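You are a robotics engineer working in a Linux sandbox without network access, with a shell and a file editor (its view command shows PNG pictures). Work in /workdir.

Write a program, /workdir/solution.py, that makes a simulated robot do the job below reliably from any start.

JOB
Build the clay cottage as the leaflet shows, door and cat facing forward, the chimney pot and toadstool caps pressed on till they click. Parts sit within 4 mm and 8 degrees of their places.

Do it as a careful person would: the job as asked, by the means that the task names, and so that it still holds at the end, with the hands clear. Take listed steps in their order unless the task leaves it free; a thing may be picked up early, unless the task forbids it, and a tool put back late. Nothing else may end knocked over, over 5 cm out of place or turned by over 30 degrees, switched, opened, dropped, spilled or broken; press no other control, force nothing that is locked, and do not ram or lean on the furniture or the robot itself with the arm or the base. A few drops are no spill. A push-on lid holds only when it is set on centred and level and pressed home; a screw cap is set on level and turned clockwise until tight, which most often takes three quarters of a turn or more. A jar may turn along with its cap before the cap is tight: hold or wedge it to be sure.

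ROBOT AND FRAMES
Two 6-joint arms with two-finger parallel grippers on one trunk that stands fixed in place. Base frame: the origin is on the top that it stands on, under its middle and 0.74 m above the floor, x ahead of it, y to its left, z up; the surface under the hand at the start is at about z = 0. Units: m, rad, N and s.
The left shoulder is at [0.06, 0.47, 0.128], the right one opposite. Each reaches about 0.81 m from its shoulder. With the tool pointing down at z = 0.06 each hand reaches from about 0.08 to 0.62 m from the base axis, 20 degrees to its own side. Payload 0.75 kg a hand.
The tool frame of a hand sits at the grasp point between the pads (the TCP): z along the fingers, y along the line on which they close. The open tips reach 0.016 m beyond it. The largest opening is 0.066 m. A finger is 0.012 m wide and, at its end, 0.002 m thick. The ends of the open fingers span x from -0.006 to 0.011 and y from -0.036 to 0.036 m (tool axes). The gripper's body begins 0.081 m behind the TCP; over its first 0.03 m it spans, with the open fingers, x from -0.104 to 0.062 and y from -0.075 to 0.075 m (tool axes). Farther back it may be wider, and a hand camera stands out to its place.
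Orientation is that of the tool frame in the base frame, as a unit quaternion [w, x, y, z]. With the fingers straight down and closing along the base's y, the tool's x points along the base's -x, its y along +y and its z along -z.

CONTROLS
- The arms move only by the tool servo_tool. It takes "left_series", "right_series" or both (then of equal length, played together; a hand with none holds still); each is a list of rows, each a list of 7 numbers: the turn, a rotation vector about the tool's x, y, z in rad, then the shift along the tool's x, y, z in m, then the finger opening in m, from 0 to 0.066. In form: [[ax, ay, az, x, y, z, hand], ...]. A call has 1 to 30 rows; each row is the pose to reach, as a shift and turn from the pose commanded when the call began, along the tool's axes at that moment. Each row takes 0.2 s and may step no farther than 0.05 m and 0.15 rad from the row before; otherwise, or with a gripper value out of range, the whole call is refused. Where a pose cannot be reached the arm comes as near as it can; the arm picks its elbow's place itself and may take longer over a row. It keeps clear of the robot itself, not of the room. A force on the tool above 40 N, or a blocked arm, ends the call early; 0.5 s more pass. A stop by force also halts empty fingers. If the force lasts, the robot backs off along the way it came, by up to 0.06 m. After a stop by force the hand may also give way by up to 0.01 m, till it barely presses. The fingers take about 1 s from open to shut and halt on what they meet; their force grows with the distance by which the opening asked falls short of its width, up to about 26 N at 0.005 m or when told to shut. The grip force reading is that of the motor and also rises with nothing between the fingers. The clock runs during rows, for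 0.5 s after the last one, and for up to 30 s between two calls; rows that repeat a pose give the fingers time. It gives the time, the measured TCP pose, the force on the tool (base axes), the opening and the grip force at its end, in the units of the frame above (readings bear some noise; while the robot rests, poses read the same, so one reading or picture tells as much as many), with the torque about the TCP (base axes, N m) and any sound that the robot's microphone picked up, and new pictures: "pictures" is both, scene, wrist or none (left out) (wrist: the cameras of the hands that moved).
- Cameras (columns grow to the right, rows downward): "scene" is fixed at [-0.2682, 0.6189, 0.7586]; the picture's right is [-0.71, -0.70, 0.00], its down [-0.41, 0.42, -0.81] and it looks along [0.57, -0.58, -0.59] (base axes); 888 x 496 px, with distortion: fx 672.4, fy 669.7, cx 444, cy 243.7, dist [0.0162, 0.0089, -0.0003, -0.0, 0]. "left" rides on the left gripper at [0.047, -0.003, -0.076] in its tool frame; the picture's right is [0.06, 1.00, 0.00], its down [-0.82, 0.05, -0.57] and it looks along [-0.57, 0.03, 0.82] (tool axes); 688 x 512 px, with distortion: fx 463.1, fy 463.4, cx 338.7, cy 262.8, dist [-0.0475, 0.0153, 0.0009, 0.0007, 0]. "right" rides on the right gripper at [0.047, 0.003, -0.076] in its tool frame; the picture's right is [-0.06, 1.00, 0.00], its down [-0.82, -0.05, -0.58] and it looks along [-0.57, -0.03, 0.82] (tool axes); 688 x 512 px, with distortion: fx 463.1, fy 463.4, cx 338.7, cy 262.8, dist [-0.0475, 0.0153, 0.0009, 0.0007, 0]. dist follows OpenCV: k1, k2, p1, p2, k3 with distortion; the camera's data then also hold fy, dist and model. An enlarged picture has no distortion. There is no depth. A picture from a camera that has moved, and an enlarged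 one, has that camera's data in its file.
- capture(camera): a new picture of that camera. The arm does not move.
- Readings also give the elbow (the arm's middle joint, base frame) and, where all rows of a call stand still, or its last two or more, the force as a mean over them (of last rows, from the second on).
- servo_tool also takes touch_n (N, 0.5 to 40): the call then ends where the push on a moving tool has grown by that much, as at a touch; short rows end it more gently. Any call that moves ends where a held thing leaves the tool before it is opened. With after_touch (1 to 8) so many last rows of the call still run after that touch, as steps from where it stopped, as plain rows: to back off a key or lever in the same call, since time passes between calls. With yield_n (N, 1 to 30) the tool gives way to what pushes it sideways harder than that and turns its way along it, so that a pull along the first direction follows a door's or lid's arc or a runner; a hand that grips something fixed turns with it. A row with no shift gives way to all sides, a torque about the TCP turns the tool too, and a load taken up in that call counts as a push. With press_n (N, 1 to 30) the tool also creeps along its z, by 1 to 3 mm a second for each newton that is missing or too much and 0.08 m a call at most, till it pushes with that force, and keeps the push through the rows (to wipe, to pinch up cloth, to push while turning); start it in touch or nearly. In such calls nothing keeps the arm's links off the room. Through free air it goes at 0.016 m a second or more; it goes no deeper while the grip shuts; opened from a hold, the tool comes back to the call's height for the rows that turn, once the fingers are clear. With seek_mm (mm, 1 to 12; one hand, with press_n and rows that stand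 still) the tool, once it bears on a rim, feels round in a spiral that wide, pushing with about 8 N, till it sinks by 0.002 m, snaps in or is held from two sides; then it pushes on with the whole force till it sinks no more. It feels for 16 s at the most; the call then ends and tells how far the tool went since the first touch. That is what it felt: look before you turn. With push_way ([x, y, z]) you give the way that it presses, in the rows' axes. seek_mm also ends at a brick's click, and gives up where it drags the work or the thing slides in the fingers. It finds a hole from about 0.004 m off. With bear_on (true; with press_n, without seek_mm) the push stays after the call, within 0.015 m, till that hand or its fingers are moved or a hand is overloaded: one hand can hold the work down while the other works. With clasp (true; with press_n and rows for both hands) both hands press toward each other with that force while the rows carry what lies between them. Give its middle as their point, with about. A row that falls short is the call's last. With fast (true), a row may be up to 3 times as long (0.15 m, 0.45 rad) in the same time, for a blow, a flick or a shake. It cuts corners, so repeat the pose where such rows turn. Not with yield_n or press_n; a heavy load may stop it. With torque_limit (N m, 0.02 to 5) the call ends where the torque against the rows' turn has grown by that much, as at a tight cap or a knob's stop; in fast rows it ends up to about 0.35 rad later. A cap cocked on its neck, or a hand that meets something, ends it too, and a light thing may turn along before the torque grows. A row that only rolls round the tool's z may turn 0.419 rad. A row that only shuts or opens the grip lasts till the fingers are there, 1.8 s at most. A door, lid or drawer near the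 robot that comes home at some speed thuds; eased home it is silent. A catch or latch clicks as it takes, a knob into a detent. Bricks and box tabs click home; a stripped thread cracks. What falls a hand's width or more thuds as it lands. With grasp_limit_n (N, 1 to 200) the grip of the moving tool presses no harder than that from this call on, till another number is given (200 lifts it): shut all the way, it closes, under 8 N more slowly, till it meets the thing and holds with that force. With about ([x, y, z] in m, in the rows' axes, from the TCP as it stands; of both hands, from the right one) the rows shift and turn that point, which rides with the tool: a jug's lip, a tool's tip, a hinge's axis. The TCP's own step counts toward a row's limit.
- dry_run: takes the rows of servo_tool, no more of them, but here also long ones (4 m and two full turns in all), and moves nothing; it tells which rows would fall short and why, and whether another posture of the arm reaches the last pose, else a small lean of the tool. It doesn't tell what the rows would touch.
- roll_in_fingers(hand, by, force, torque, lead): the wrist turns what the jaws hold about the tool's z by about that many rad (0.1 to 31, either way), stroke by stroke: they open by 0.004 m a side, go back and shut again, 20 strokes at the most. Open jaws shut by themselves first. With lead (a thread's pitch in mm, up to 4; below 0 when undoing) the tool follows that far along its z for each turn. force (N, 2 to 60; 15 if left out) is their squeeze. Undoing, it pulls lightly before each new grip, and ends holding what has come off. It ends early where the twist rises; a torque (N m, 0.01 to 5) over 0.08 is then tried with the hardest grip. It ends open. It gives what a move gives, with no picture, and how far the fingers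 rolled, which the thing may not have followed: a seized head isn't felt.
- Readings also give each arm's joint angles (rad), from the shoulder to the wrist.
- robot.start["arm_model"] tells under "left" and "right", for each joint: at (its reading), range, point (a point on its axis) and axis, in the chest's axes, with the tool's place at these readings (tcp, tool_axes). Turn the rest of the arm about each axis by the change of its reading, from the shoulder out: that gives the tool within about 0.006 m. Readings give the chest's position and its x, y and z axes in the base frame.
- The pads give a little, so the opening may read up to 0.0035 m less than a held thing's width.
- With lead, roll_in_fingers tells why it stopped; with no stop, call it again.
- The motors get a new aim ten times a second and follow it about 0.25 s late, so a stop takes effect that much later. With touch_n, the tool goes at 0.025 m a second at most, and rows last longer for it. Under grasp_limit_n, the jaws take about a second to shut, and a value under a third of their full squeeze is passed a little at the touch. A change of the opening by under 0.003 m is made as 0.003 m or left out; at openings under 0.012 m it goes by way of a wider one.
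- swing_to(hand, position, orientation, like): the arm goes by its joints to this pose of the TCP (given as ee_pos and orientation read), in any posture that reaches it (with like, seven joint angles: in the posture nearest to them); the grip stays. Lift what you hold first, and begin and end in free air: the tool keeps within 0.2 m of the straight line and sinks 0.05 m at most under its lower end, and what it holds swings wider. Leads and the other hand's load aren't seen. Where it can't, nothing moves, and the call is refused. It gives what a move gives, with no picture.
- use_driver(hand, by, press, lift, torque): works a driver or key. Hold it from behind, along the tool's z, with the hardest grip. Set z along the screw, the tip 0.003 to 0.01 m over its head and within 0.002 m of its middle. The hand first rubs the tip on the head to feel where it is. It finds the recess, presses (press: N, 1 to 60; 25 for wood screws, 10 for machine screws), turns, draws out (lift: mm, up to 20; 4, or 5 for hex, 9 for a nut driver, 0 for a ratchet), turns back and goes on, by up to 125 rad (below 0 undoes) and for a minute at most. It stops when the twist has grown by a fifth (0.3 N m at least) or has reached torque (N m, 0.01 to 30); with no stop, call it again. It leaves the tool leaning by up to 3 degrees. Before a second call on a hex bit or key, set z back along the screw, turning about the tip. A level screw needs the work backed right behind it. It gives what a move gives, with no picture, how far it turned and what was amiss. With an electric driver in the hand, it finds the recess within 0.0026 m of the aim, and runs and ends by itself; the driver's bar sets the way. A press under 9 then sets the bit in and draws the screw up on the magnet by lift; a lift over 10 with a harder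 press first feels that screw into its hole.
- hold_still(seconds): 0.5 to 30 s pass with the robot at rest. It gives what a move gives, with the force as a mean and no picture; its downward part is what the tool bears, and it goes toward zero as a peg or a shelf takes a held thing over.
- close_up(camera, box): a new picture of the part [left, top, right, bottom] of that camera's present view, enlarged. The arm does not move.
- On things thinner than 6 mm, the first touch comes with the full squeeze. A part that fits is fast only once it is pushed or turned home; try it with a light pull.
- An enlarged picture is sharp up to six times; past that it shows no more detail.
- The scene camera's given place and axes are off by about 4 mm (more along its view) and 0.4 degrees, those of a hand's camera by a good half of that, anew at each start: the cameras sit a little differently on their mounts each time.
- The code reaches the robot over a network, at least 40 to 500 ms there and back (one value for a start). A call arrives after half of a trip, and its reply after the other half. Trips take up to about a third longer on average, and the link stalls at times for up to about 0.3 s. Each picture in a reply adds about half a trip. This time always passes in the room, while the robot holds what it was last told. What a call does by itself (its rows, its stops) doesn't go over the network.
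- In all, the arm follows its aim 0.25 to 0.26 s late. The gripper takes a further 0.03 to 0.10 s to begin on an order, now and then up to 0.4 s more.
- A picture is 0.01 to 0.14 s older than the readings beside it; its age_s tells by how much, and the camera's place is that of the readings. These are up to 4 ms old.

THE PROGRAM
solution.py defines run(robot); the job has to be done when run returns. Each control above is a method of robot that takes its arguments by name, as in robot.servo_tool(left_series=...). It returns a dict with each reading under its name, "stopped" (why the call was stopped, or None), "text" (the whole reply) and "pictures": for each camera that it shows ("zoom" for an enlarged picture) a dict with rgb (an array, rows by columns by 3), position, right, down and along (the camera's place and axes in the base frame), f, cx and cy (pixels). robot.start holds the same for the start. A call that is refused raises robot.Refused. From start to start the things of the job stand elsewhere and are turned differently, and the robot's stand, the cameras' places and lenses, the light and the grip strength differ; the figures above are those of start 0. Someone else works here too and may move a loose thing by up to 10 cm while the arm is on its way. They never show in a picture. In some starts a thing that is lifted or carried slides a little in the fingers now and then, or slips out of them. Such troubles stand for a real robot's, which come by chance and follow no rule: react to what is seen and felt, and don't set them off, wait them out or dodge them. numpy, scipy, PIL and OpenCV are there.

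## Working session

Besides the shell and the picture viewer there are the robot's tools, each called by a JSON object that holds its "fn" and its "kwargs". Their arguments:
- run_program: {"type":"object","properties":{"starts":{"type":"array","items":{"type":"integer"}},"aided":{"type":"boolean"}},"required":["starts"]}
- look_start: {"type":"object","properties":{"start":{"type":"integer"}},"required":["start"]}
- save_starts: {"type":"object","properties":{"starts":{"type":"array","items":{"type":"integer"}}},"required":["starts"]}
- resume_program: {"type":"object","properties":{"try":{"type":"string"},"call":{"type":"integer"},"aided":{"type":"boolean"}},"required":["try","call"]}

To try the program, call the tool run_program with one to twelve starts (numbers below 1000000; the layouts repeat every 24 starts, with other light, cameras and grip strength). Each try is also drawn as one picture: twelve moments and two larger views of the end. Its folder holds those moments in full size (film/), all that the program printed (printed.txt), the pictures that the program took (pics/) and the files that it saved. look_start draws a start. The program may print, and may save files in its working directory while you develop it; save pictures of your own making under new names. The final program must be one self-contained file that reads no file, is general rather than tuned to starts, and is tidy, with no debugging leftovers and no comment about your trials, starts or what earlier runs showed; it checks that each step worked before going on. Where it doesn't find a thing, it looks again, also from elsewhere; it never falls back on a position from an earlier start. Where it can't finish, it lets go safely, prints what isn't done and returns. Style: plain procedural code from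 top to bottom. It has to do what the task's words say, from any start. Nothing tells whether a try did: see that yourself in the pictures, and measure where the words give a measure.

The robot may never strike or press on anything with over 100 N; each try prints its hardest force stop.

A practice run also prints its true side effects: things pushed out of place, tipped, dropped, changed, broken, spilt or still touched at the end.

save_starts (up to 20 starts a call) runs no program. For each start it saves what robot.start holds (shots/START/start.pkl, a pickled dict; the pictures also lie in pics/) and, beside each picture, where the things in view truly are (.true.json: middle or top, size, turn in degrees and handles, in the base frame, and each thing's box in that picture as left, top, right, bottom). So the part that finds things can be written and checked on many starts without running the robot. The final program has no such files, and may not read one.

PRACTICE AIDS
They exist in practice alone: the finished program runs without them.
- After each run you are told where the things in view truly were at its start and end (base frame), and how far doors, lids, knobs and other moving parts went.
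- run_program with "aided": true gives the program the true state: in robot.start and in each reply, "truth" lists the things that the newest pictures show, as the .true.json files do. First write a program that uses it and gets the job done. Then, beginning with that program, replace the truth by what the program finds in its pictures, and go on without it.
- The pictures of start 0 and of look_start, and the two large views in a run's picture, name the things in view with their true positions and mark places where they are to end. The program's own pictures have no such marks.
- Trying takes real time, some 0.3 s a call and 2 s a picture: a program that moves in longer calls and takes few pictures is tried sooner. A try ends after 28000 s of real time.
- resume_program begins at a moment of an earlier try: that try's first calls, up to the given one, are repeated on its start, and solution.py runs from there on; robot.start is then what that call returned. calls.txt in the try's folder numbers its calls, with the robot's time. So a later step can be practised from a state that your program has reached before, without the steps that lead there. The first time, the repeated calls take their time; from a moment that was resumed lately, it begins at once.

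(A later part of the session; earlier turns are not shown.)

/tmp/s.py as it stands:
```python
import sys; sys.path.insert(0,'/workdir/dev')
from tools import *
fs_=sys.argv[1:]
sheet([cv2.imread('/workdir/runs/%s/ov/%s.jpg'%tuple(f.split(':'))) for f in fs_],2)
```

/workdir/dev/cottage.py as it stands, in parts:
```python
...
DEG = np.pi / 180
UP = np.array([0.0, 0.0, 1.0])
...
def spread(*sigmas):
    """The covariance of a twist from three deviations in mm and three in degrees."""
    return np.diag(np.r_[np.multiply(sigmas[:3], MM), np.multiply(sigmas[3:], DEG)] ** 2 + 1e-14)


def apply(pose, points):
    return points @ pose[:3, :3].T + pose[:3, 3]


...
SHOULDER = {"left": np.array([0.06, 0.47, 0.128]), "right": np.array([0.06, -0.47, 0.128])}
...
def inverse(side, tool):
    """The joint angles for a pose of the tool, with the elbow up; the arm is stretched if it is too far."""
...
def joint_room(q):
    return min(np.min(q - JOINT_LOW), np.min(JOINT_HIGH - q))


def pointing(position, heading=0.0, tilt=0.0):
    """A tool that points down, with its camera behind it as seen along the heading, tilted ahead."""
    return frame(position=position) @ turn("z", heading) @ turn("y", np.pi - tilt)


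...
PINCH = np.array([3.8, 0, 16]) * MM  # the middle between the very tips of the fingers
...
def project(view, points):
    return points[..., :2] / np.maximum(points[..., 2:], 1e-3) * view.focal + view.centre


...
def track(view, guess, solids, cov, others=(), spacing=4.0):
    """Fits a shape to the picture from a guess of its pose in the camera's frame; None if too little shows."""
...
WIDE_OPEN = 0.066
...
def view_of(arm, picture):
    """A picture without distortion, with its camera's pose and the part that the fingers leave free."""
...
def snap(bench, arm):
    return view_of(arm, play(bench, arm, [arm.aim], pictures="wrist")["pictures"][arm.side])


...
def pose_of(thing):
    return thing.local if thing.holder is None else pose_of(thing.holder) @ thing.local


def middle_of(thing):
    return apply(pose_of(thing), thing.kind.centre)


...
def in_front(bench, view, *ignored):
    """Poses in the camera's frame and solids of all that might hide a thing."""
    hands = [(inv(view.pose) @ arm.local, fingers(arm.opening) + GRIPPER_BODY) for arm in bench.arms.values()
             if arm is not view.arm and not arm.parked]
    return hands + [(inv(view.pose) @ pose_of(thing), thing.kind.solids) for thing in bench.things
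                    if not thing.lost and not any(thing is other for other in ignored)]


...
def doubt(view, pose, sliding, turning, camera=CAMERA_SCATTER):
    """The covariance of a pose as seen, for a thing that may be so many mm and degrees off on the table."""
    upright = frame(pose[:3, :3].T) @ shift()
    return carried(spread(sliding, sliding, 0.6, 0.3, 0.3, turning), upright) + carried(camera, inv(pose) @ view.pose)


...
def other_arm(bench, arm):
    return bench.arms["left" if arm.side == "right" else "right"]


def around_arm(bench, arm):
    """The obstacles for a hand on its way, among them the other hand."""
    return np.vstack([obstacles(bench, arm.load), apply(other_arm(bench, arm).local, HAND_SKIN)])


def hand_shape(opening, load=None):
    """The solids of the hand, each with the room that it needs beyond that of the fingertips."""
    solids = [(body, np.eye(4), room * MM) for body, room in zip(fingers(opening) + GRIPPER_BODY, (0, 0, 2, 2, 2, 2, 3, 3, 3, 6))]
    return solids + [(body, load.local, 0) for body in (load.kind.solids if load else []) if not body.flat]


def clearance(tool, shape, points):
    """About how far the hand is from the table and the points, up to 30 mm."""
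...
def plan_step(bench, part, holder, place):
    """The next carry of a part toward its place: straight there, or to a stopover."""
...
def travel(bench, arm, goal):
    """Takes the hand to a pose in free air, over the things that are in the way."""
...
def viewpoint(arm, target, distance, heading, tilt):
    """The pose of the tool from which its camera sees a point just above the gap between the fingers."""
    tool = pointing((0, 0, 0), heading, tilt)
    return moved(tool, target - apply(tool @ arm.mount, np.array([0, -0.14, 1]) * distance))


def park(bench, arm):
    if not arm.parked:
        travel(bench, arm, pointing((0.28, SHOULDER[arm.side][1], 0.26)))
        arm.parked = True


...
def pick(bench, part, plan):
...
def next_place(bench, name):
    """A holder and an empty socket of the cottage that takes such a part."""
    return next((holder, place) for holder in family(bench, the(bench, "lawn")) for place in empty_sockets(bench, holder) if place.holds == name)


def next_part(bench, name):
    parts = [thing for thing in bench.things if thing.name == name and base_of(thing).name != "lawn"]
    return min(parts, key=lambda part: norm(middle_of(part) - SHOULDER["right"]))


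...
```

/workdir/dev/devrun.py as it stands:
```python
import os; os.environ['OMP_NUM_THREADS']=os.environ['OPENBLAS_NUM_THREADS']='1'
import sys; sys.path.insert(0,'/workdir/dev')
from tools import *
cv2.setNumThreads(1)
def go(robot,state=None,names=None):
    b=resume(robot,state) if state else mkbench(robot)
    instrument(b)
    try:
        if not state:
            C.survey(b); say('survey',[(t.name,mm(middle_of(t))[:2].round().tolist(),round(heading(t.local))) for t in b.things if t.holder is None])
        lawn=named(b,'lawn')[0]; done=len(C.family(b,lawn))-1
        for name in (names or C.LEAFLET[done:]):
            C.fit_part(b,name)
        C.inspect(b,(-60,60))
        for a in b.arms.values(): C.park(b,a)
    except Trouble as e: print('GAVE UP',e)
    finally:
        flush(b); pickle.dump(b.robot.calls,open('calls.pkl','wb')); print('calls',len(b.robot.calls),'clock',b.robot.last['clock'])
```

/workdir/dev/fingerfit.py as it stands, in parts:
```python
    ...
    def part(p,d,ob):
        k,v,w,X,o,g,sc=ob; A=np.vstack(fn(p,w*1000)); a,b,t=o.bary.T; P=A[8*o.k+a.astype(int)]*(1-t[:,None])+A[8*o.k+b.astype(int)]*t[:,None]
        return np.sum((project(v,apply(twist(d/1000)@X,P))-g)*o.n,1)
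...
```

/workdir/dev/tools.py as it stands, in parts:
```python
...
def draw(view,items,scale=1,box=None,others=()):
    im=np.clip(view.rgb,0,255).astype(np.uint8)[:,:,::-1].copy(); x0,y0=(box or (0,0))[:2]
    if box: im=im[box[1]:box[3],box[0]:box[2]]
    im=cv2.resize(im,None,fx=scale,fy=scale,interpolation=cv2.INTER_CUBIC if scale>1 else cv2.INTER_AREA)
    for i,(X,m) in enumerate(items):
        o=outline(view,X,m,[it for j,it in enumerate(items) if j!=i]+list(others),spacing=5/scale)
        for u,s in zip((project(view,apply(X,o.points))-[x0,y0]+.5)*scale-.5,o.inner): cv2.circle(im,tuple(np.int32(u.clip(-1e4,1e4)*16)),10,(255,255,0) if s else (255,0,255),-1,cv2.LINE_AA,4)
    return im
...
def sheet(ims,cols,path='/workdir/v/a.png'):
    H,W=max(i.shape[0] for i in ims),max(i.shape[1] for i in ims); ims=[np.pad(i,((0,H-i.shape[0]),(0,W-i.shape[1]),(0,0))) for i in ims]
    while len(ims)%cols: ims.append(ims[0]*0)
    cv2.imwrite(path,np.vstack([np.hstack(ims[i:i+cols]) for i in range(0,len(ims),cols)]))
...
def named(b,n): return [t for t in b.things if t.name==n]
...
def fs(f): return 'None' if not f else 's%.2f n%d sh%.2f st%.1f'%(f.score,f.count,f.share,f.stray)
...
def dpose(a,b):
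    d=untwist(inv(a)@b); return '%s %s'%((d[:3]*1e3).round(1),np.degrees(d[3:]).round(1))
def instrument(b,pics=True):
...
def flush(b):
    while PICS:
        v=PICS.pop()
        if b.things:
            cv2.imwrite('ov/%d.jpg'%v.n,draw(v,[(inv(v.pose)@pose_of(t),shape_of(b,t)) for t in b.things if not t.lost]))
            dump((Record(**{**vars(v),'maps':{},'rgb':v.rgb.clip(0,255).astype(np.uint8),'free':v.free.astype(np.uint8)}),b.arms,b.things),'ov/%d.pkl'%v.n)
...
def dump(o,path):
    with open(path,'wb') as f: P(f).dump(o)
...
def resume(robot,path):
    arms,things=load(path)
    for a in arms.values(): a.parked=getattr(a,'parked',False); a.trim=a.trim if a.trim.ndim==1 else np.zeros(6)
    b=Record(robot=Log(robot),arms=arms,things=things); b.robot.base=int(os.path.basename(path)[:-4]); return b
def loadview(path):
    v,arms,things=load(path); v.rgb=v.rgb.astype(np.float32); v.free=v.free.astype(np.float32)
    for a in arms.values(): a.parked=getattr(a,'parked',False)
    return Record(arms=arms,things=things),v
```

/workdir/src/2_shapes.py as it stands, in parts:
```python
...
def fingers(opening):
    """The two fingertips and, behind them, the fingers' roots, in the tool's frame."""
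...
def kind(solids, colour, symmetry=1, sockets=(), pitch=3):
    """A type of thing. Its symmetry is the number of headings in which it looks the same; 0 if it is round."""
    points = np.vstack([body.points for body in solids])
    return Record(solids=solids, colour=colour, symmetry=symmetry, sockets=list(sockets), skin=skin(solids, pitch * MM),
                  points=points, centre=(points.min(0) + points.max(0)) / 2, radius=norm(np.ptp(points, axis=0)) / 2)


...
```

```bash
cd /workdir && python3 /tmp/s.py 018_start0:560 018_start0:573 018_start0:603 018_start0:630 018_start1:485 018_start1:392 2>&1 | tail -1;  grep -n "put stem #485" -A22 runs/018_start1/log.txt | cut -c1-120;  grep -n "put pot #392" -A24 runs/018_start1/log.txt | cut -c1-120
```

```text
579:  put stem #485 t=772
580-   snap #489 right
581-    load stem s0.30 n105 sh0.83 st0.7 [ 1.2 -0.  -0.1] [ 0.  -1.7 -0. ] w12.6 
582-    obs lawn s0.52 n197 sh0.22 st0.8 [-0.2  0.3  0.3] [ 0.1 -0.1 -0.1] 
583-    part roof s0.48 n92 sh0.03 st0.1 [-0.2  0.   0. ] [-0.  -0.  -0.1]
584-      glide #490 free by [-0.1  1.8 -7. ] miss [-0.5  0.3  0.2] F [0.6, 0.0, 2.2] 
585-      glide #491 free by [  0.5  -0.3 -21.4] miss [ 0.6 -0.6  0.1] F [0.0, 0.5, 2.0] 
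586-   snap #492 right
587-    load stem s0.34 n105 sh0.82 st0.1 [0.2 0.  0.1] [-0.  -0.2 -0. ] w12.6 
588-    obs lawn s0.51 n230 sh0.21 st1.0 [0.1 0.3 0.2] [0.  0.1 0. ] 
589-    part roof s0.52 n33 sh0.01 st0.1 [-0.1 -0.   0. ] [ 0.  -0.   0.1]
590-      glide #493 free by [-0.3  0.6 -5.3] miss [-0.3  0.4  0. ] F [0.3, -0.2, 2.1] 
591-      glide #494 free by [ 0.3 -0.4 -3.5] miss [-0.4  0.1  0.1] F [0.3, 0.3, 2.9] 
592-      glide #495 TOUCH by [ 0.4 -0.1 -5.6] miss [-0.1  0.1  1.9] F [-0.5, -0.6, 7.2] 
593-      glide #496 TOUCH by [ 0.1 -0.1 -4.4] miss [0.4 0.4 4.5] F [-2.0, -3.5, 11.8] 
594-   lower False
595-      glide #497 TOUCH by [ 0.   0.  13.5] miss [-0.   0.6 -0.7] F [0.0, 1.6, -4.1] 
596-   snap #498 right
597-    load stem s0.35 n107 sh0.84 st0.2 [0.2 0.  0.1] [-0.  -0.3  0. ] w12.6 
598-    obs lawn s0.50 n226 sh0.21 st0.7 [-0.1 -0.2 -0.2] [-0.  -0.   0.1] 
599-    part roof s0.54 n44 sh0.01 st0.0 [-0.  0.  0.] [ 0.  -0.   0.1]
600-      glide #499 free by [-0.7 -0.9 -6.6] miss [-0.3 -0.2  0.2] F [0.7, 0.5, 2.0] 
601-      glide #500 free by [ 0.3  0.2 -3.7] miss [-0.1 -0.4  0.6] F [0.4, 0.9, 2.7] 
453:  put pot #392 t=617
454-   snap #395 right
455-    load pot s0.42 n146 sh0.70 st1.9 [-0.8 -0.2  0.6] [-0.4 -2.8  0. ] w17.4 
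456-    obs lawn s0.65 n84 sh0.02 st1.2 [ 0.3 -1.1 -2.3] [-0.1  0.  -0. ] 
457-    part roof s0.66 n111 sh0.08 st0.4 [-0.1 -0.1 -0. ] [-0.1 -0.   0. ]
458-      glide #396 free by [-1.   0.7 -7. ] miss [ 0.2 -1.7 -1.2] F [-5.4, -2.1, -0.6] 
459-      glide #397 free by [ -0.2   1.7 -22. ] miss [ 0.1 -0.8 -0.1] F [-0.3, -0.4, 2.6] 
460-   snap #398 right
461-    load pot s0.49 n157 sh0.74 st1.6 [-1.9  0.1  0.4] [0.3 2.5 0.1] w17.4 
462-    obs lawn s0.42 n188 sh0.04 st1.6 [ 0.1 -0.   0.4] [-0.1 -0.2 -0.1] 
463-    part roof s0.42 n249 sh0.22 st0.4 [0.1 0.  0. ] [-0.1 -0.1 -0.1]
464-      glide #399 free by [ 0.2  2.9 -5.2] miss [-0.3  0.5 -0.7] F [1.0, 1.2, 2.3] 
465-      glide #400 free by [ 0.3 -0.5 -2.8] miss [-0.1  0.1 -0.2] F [0.9, -0.1, 2.8] 
466-      glide #401 TOUCH by [ 0.1 -0.1 -5.3] miss [-0.   1.   4.7] F [0.9, -0.5, 6.3] 
467-   lower False
468-      glide #402 TOUCH by [ 0.   0.  10.8] miss [-0.3  0.2  0.1] F [0.6, 0.4, -3.5] 
469-   snap #403 right
470-    load pot s0.48 n161 sh0.76 st0.3 [-0.2  0.1  0. ] [0.2 0.2 0.1] w17.4 
471-    obs lawn s0.41 n175 sh0.03 st0.9 [-0.3  0.4  0. ] [0.3 0.1 0.5] 
472-    part roof s0.41 n237 sh0.20 st0.2 [-0. -0. -0.] [-0. -0. -0.]
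473-      glide #404 free by [ 0.3 -0.5 -6.8] miss [-0.3 -1.2  0.6] F [0.6, -0.1, 2.9] 
474-      glide #405 free by [ 0.3  1.2 -4.1] miss [ 0.6 -0.1  0.6] F [-1.2, -1.4, 0.6] 
475-      glide #406 TOUCH by [-0.6  0.1 -6.1] miss [0.9 1.4 4.8] F [0.3, 0.0, 6.3] 
476-   lower False
477-      glide #407 TOUCH by [ 0.   0.  10.7] miss [ 0.1  0.5 -0.5] F [0.1, 1.6, -3.8] 
```

View /workdir/v/a.png

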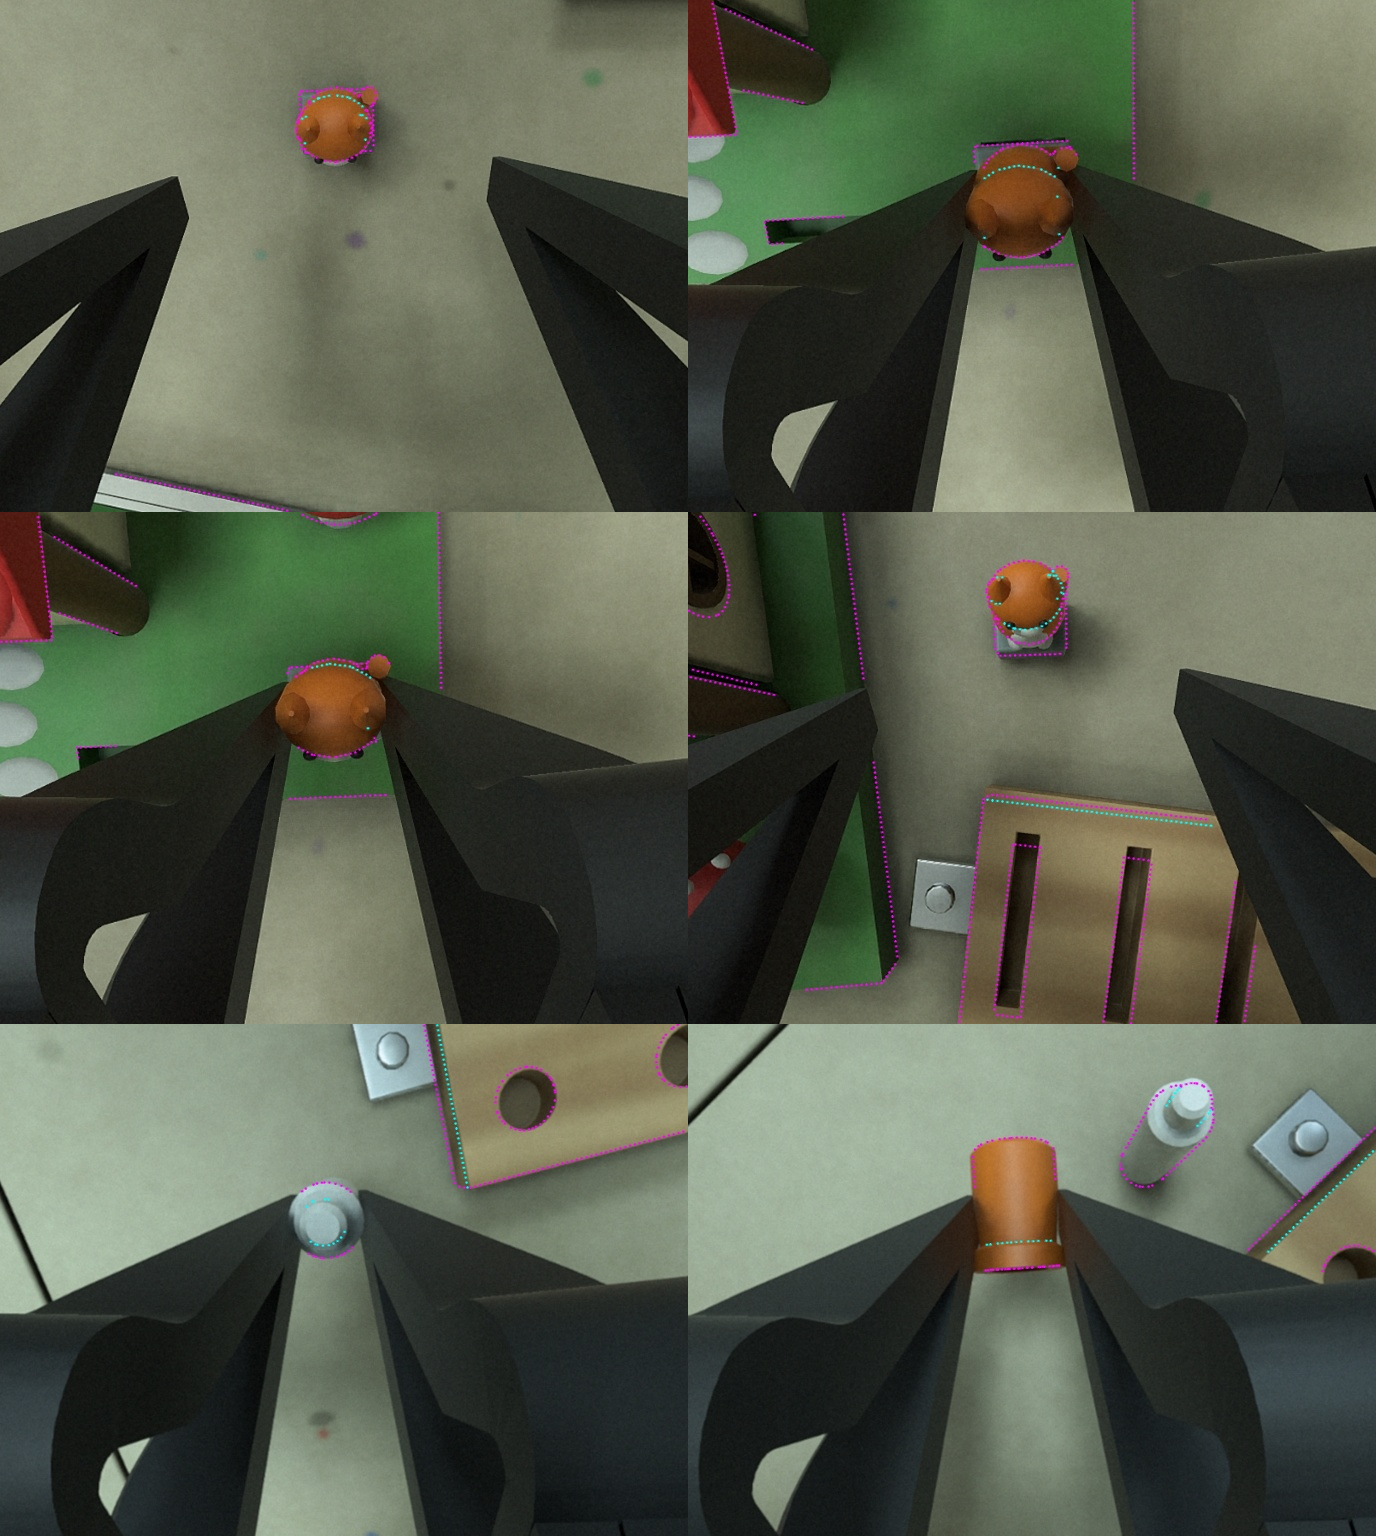

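```bash
cd /workdir
ls runs/018_start2/st runs/018_start1/st runs/018_start7/st; cat > solution.py <<'E'
import sys; sys.path.insert(0,'/workdir/dev')
import devrun
from tools import *
def run(robot):
    b=resume(robot,'/workdir/runs/018_start2/st/177.pkl'); instrument(b)
    part,(holder,place)=C.next_part(b,'door'),C.next_place(b,'door')
    plan,store,stop=C.plan_step(b,part,holder,place); C.pick(b,part,plan)
    arm=plan.arm; other=C.other_arm(b,arm); s=1 if arm.side=='left' else -1
    for k,(pos,tilt) in enumerate((((0.25,s*0.05,0.2),30),((0.25,s*0.05,0.2),45))):
        bearing=np.arctan2(*(np.array(pos)-SHOULDER[other.side])[1::-1])
        tool=pointing(pos,bearing-s*np.pi/2)
        if not k: C.travel(b,arm,tool)
        C.travel(b,other,C.viewpoint(other,apply(tool,PINCH)-0.015*UP,0.23,bearing,tilt*DEG))
        v=C.snap(b,other); flush(b)
E
grep -n BRING runs/018_start2/log.txt
```

```text
runs/018_start1/st:
114.pkl
142.pkl
168.pkl
195.pkl
252.pkl
279.pkl
30.pkl
342.pkl
381.pkl
475.pkl
59.pkl
87.pkl

runs/018_start2/st:
119.pkl
147.pkl
176.pkl
30.pkl
64.pkl
93.pkl

runs/018_start7/st:
119.pkl
153.pkl
179.pkl
30.pkl
62.pkl
93.pkl
16:BRING light #30
55:BRING log #64
89:BRING log #93
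123:BRING log #119
157:BRING log #147
194:BRING door #176
```

```bash
cd /workdir && sed -i 's/177.pkl/176.pkl/' solution.py
```

```text
(no output)
```

{"fn": "resume_program", "kwargs": {"try": "018_start2", "call": 176}}

```text
start 2: the program ran to its end; ended at 324 s after 18 calls; force stops 0; side effects: cot wall0 is still touched; picture: runs/019_start2/film.png
truly, at the start (base frame, m): cottage lawn middle [0.267, -0.117, 0.008], turned -86.0 degrees; battery tea light middle [0.349, 0.201, 0.018], turned 86.0 degrees; blue door wall middle [0.215, 0.054, 0.039], turned 0.0 degrees; window wall middle [0.215, 0.089, 0.039], turned 0.0 degrees; window wall middle [0.215, 0.123, 0.039], turned 0.0 degrees; window wall middle [0.215, 0.157, 0.039], turned 0.0 degrees; corner log middle [0.196, -0.296, 0.039], turned -90.0 degrees; corner log middle [0.196, -0.34, 0.039], turned -90.0 degrees; corner log middle [0.244, -0.296, 0.039], turned -90.0 degrees; corner log middle [0.244, -0.34, 0.039], turned -90.0 degrees; cottage roof middle [0.355, 0.062, 0.028], turned -78.0 degrees; toadstool stem middle [-0.01, -0.246, 0.023], turned 115.0 degrees; toadstool stem middle [0.406, -0.224, 0.023], turned -111.0 degrees; picket fence middle [0.215, 0.225, 0.024], turned 0.0 degrees; picket fence middle [0.215, 0.191, 0.024], turned 0.0 degrees; cat figure middle [0.331, -0.32, 0.026], turned -19.0 degrees
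truly, at the end (base frame, m): cottage lawn middle [0.267, -0.117, 0.008], turned -86.0 degrees; battery tea light middle [0.28, -0.092, 0.023], turned 172.0 degrees; blue door wall middle [0.246, 0.051, 0.16], turned -20.0 degrees; window wall middle [0.215, 0.089, 0.039], turned 0.0 degrees; window wall middle [0.215, 0.123, 0.039], turned 0.0 degrees; window wall middle [0.215, 0.157, 0.039], turned 0.0 degrees; corner log middle [0.313, -0.053, 0.039], turned -41.0 degrees; corner log middle [0.242, -0.057, 0.039], turned -131.0 degrees; corner log middle [0.318, -0.124, 0.039], turned -101.0 degrees; corner log middle [0.246, -0.129, 0.039], turned -116.0 degrees; cottage roof middle [0.355, 0.062, 0.028], turned -78.0 degrees; toadstool stem middle [-0.01, -0.246, 0.023], turned 115.0 degrees; toadstool stem middle [0.406, -0.224, 0.023], turned -111.0 degrees; picket fence middle [0.215, 0.225, 0.024], turned 0.0 degrees; picket fence middle [0.215, 0.191, 0.024], turned 0.0 degrees; cat figure middle [0.331, -0.32, 0.026], turned -19.0 degrees
```

```bash
cd /workdir && cat > /tmp/e.py <<'E'
import sys; sys.path.insert(0,'/workdir/dev')
from tools import *
ims=[]
for f in sorted(glob.glob('/workdir/runs/019_start2/ov/*.pkl'))[-2:]:
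    b,v=loadview(f); arm=C.other_arm(b,v.arm); part=arm.load
    g=inv(v.pose)@arm.local
    fit=track(v,g,fingers(arm.opening)[:2],spread(3,3,3,.5,.5,.5),[(g@part.local,part.kind.solids),(g,fingers(arm.opening)[2:])],3.0)
    print(f,fs(fit),dpose(g,fit.seen))
    ims.append(draw(v,[(fit.seen,fingers(arm.opening)),(fit.seen@part.local,part.kind.solids)]))
sheet(ims,2)
E
python3 /tmp/e.py; cat runs/019_start2/log.txt | tail -12
```

```text
/workdir/runs/019_start2/ov/192.pkl s0.69 n53 sh0.32 st1.4 [-0.1 -2.9  1.8] [-0.3  0.2 -0. ]
/workdir/runs/019_start2/ov/194.pkl s0.67 n58 sh0.36 st1.2 [ 0.  -2.2  2. ] [-0.2  0.2 -0. ]
    part door s0.41 n194 sh0.67 st0.4 [ 0.2  0.3 -0.1] [ 0.3  0.3 -0.1]
      glide #181 free by [  5.4   0.1 -10.6] miss [-0.9 -0.6 -0.3] F [0.4, 0.7, 2.7] 
      glide #182 free by [  6.3   0.6 -14.8] miss [-0.3  0.2 -1.7] F [0.3, -2.5, 0.9] 
      glide #183 free by [ 4.3 -0.1 -9.6] miss [-0.6 -0.8  1.1] F [-0.5, -0.8, 2.8] 
      glide #184 free by [-3.4  0.8 10.2] miss [ 2.1  0.  -0.5] F [-0.3, -0.5, -3.4] 
      glide #185 free by [  1.9   0.  -10.8] miss [-0.6 -0.7  0.1] F [0.5, -0.7, 2.7] 
      glide #187 TOUCH by [ 0.  0. 19.] miss [ 0.   1.1 -0.5] F [0.0, -0.9, -4.0] 
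      glide #188 free by [ 0.  0. 25.] miss [-0.2  0.6 -1.2] F [0.4, -1.4, -4.1] 
   snap #189 left
    load door s0.38 n181 sh0.49 st0.6 [0.6 0.5 0.2] [ 0.4 -0.4  0.1] w4.7 
   snap #192 right
   snap #194 right
```

View /workdir/v/a.png

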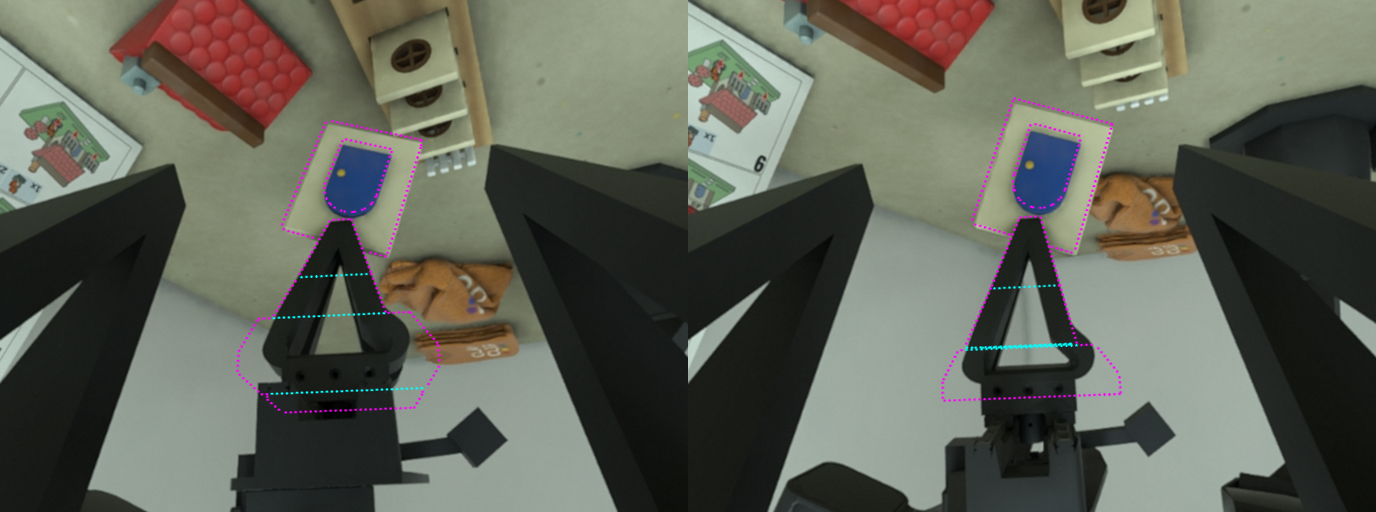

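```bash
cd /workdir && cat > solution.py <<'E'
import sys; sys.path.insert(0,'/workdir/dev')
import devrun
from tools import *
def zoom(b,arm,v,point,size):
    c=project(v,apply(inv(v.pose),point)); h=size*v.focal/apply(inv(v.pose),point)[2]
    box=[int(c[0]-h*1.34),int(c[1]-h),int(c[0]+h*1.34),int(c[1]+h)]
    p=b.robot.close_up(camera=arm.side,box=box)['pictures']['zoom']
    return C.view_of(arm,p)
def run(robot):
    b=resume(robot,'/workdir/runs/018_start2/st/176.pkl'); instrument(b)
    arm=b.arms['right']; C.park(b,b.arms['left'])
    os.makedirs('z',exist_ok=True)
    for name in ('door','fence','cat','pot','stem','cap','light','roof'):
        part=named(b,name)[-1]
        arm=b.arms['right' if middle_of(part)[1]<0.1 else 'left']; C.park(b,C.other_arm(b,arm))
        bearing=np.arctan2(*(middle_of(part)-SHOULDER[arm.side])[1::-1]); k=0
        for head in (0,50,-50,90,-90):
          for tilt in (30,20,10,0):
            tool=C.viewpoint(arm,middle_of(part),0.24,bearing+head*DEG,tilt*DEG)
            if joint_room(inverse(arm.side,tool)-arm.offsets)>0.1 and clearance(tool,hand_shape(WIDE_OPEN),around_arm(b,arm))>0.02:
                if k<3:
                    C.travel(b,arm,tool); v=C.snap(b,arm); z=zoom(b,arm,v,middle_of(part),part.kind.radius*0.95)
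                    dump((Record(**{**vars(z),'rgb':z.rgb.astype(np.uint8)}),b.arms,b.things),'z/%s%d.pkl'%(name,k)); k+=1
                break
E
```

```text
(no output)
```

{"fn": "resume_program", "kwargs": {"try": "018_start2", "call": 176}}

```text
start 2: the program ran to its end; ended at 409 s after 85 calls; force stops 0; side effects: none; picture: runs/020_start2/film.png
truly, at the start (base frame, m): cottage lawn middle [0.267, -0.117, 0.008], turned -86.0 degrees; battery tea light middle [0.349, 0.201, 0.018], turned 86.0 degrees; blue door wall middle [0.215, 0.054, 0.039], turned 0.0 degrees; window wall middle [0.215, 0.089, 0.039], turned 0.0 degrees; window wall middle [0.215, 0.123, 0.039], turned 0.0 degrees; window wall middle [0.215, 0.157, 0.039], turned 0.0 degrees; corner log middle [0.196, -0.296, 0.039], turned -90.0 degrees; corner log middle [0.196, -0.34, 0.039], turned -90.0 degrees; corner log middle [0.244, -0.296, 0.039], turned -90.0 degrees; corner log middle [0.244, -0.34, 0.039], turned -90.0 degrees; cottage roof middle [0.355, 0.062, 0.028], turned -78.0 degrees; toadstool stem middle [-0.01, -0.246, 0.023], turned 115.0 degrees; toadstool stem middle [0.406, -0.224, 0.023], turned -111.0 degrees; picket fence middle [0.215, 0.225, 0.024], turned 0.0 degrees; picket fence middle [0.215, 0.191, 0.024], turned 0.0 degrees; cat figure middle [0.331, -0.32, 0.026], turned -19.0 degrees
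truly, at the end (base frame, m): cottage lawn middle [0.267, -0.117, 0.008], turned -86.0 degrees; battery tea light middle [0.28, -0.092, 0.023], turned 172.0 degrees; blue door wall middle [0.215, 0.054, 0.039], turned 0.0 degrees; window wall middle [0.215, 0.089, 0.039], turned 0.0 degrees; window wall middle [0.215, 0.123, 0.039], turned 0.0 degrees; window wall middle [0.215, 0.157, 0.039], turned 0.0 degrees; corner log middle [0.313, -0.053, 0.039], turned -41.0 degrees; corner log middle [0.242, -0.057, 0.039], turned -131.0 degrees; corner log middle [0.318, -0.124, 0.039], turned -101.0 degrees; corner log middle [0.246, -0.129, 0.039], turned -116.0 degrees; cottage roof middle [0.355, 0.062, 0.028], turned -78.0 degrees; toadstool stem middle [-0.01, -0.246, 0.023], turned 115.0 degrees; picket fence middle [0.215, 0.225, 0.024], turned 0.0 degrees; picket fence middle [0.215, 0.191, 0.024], turned 0.0 degrees; cat figure middle [0.331, -0.32, 0.026], turned -19.0 degrees; chimney pot middle [0.111, -0.201, 0.009], turned -103.0 degrees
```

```bash
cd /workdir && ls runs/020_start2/z && cat > /tmp/e.py <<'E'
import sys; sys.path.insert(0,'/workdir/dev')
from tools import *
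ims=[]
for n in sys.argv[1:]:
    b,v=loadview('/workdir/runs/020_start2/z/%s.pkl'%n); part=named(b,n[:-1])[-1]; v.free[:]=1
    p=pose_of(part); g=inv(v.pose)@p
    fit=track(v,g,part.kind.solids,doubt(v,p,2,2,spread(1,1,1,.2,.2,.2)),in_front(b,v,part),6.0)
    print(n,v.rgb.shape,round(v.focal),fs(fit),dpose(g,fit.seen))
    im=draw(v,[(fit.seen,part.kind.solids)]); ims.append(cv2.resize(im,(640,480),interpolation=cv2.INTER_AREA))
sheet(ims,3)
E
python3 /tmp/e.py cat0 cat1 cat2 pot0 pot1 pot2 stem0 cap0 cap1
```

```text
cap0.pkl
cap1.pkl
cap2.pkl
cat0.pkl
cat1.pkl
cat2.pkl
door0.pkl
door1.pkl
door2.pkl
fence0.pkl
fence1.pkl
fence2.pkl
light0.pkl
light1.pkl
light2.pkl
pot0.pkl
pot1.pkl
pot2.pkl
roof0.pkl
roof1.pkl
roof2.pkl
stem0.pkl
stem1.pkl
stem2.pkl
cat0 (510, 688, 3) 2155 s0.14 n283 sh0.68 st2.5 [-0.1 -1.9  2.6] [-0.1 -0.2  2. ]
cat1 (510, 688, 3) 2135 s0.21 n306 sh0.73 st2.6 [ 0.9 -0.1  2.8] [0.6 0.2 0.9]
cat2 (510, 688, 3) 2135 s0.24 n299 sh0.73 st4.4 [ 0.4 -1.1  2.5] [-1.4 -0.6  1.8]
pot0 (510, 688, 3) 3507 s0.31 n214 sh0.64 st4.1 [-4.5 -0.5 -3.8] [-0.3 -0.6  0. ]
pot1 (510, 688, 3) 3507 s0.35 n219 sh0.66 st3.6 [-3.3 -3.3 -2.8] [ 0.8 -0.6  0.1]
pot2 (510, 688, 3) 3512 s0.39 n223 sh0.67 st3.4 [-3.   4.3 -3.2] [ 0.3 -0.3 -0. ]
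stem0 (510, 688, 3) 2579 s0.36 n168 sh0.82 st2.1 [-1.  1.  0.] [ 0.7  0.1 -1. ]
cap0 (510, 688, 3) 2642 s0.31 n171 sh1.00 st3.1 [1.4 0.2 1.2] [-0.3  0.7 -2.5]
cap1 (510, 688, 3) 2639 s0.34 n171 sh1.00 st2.9 [0.6 1.2 1.4] [-0.6  0.5  0.4]
```

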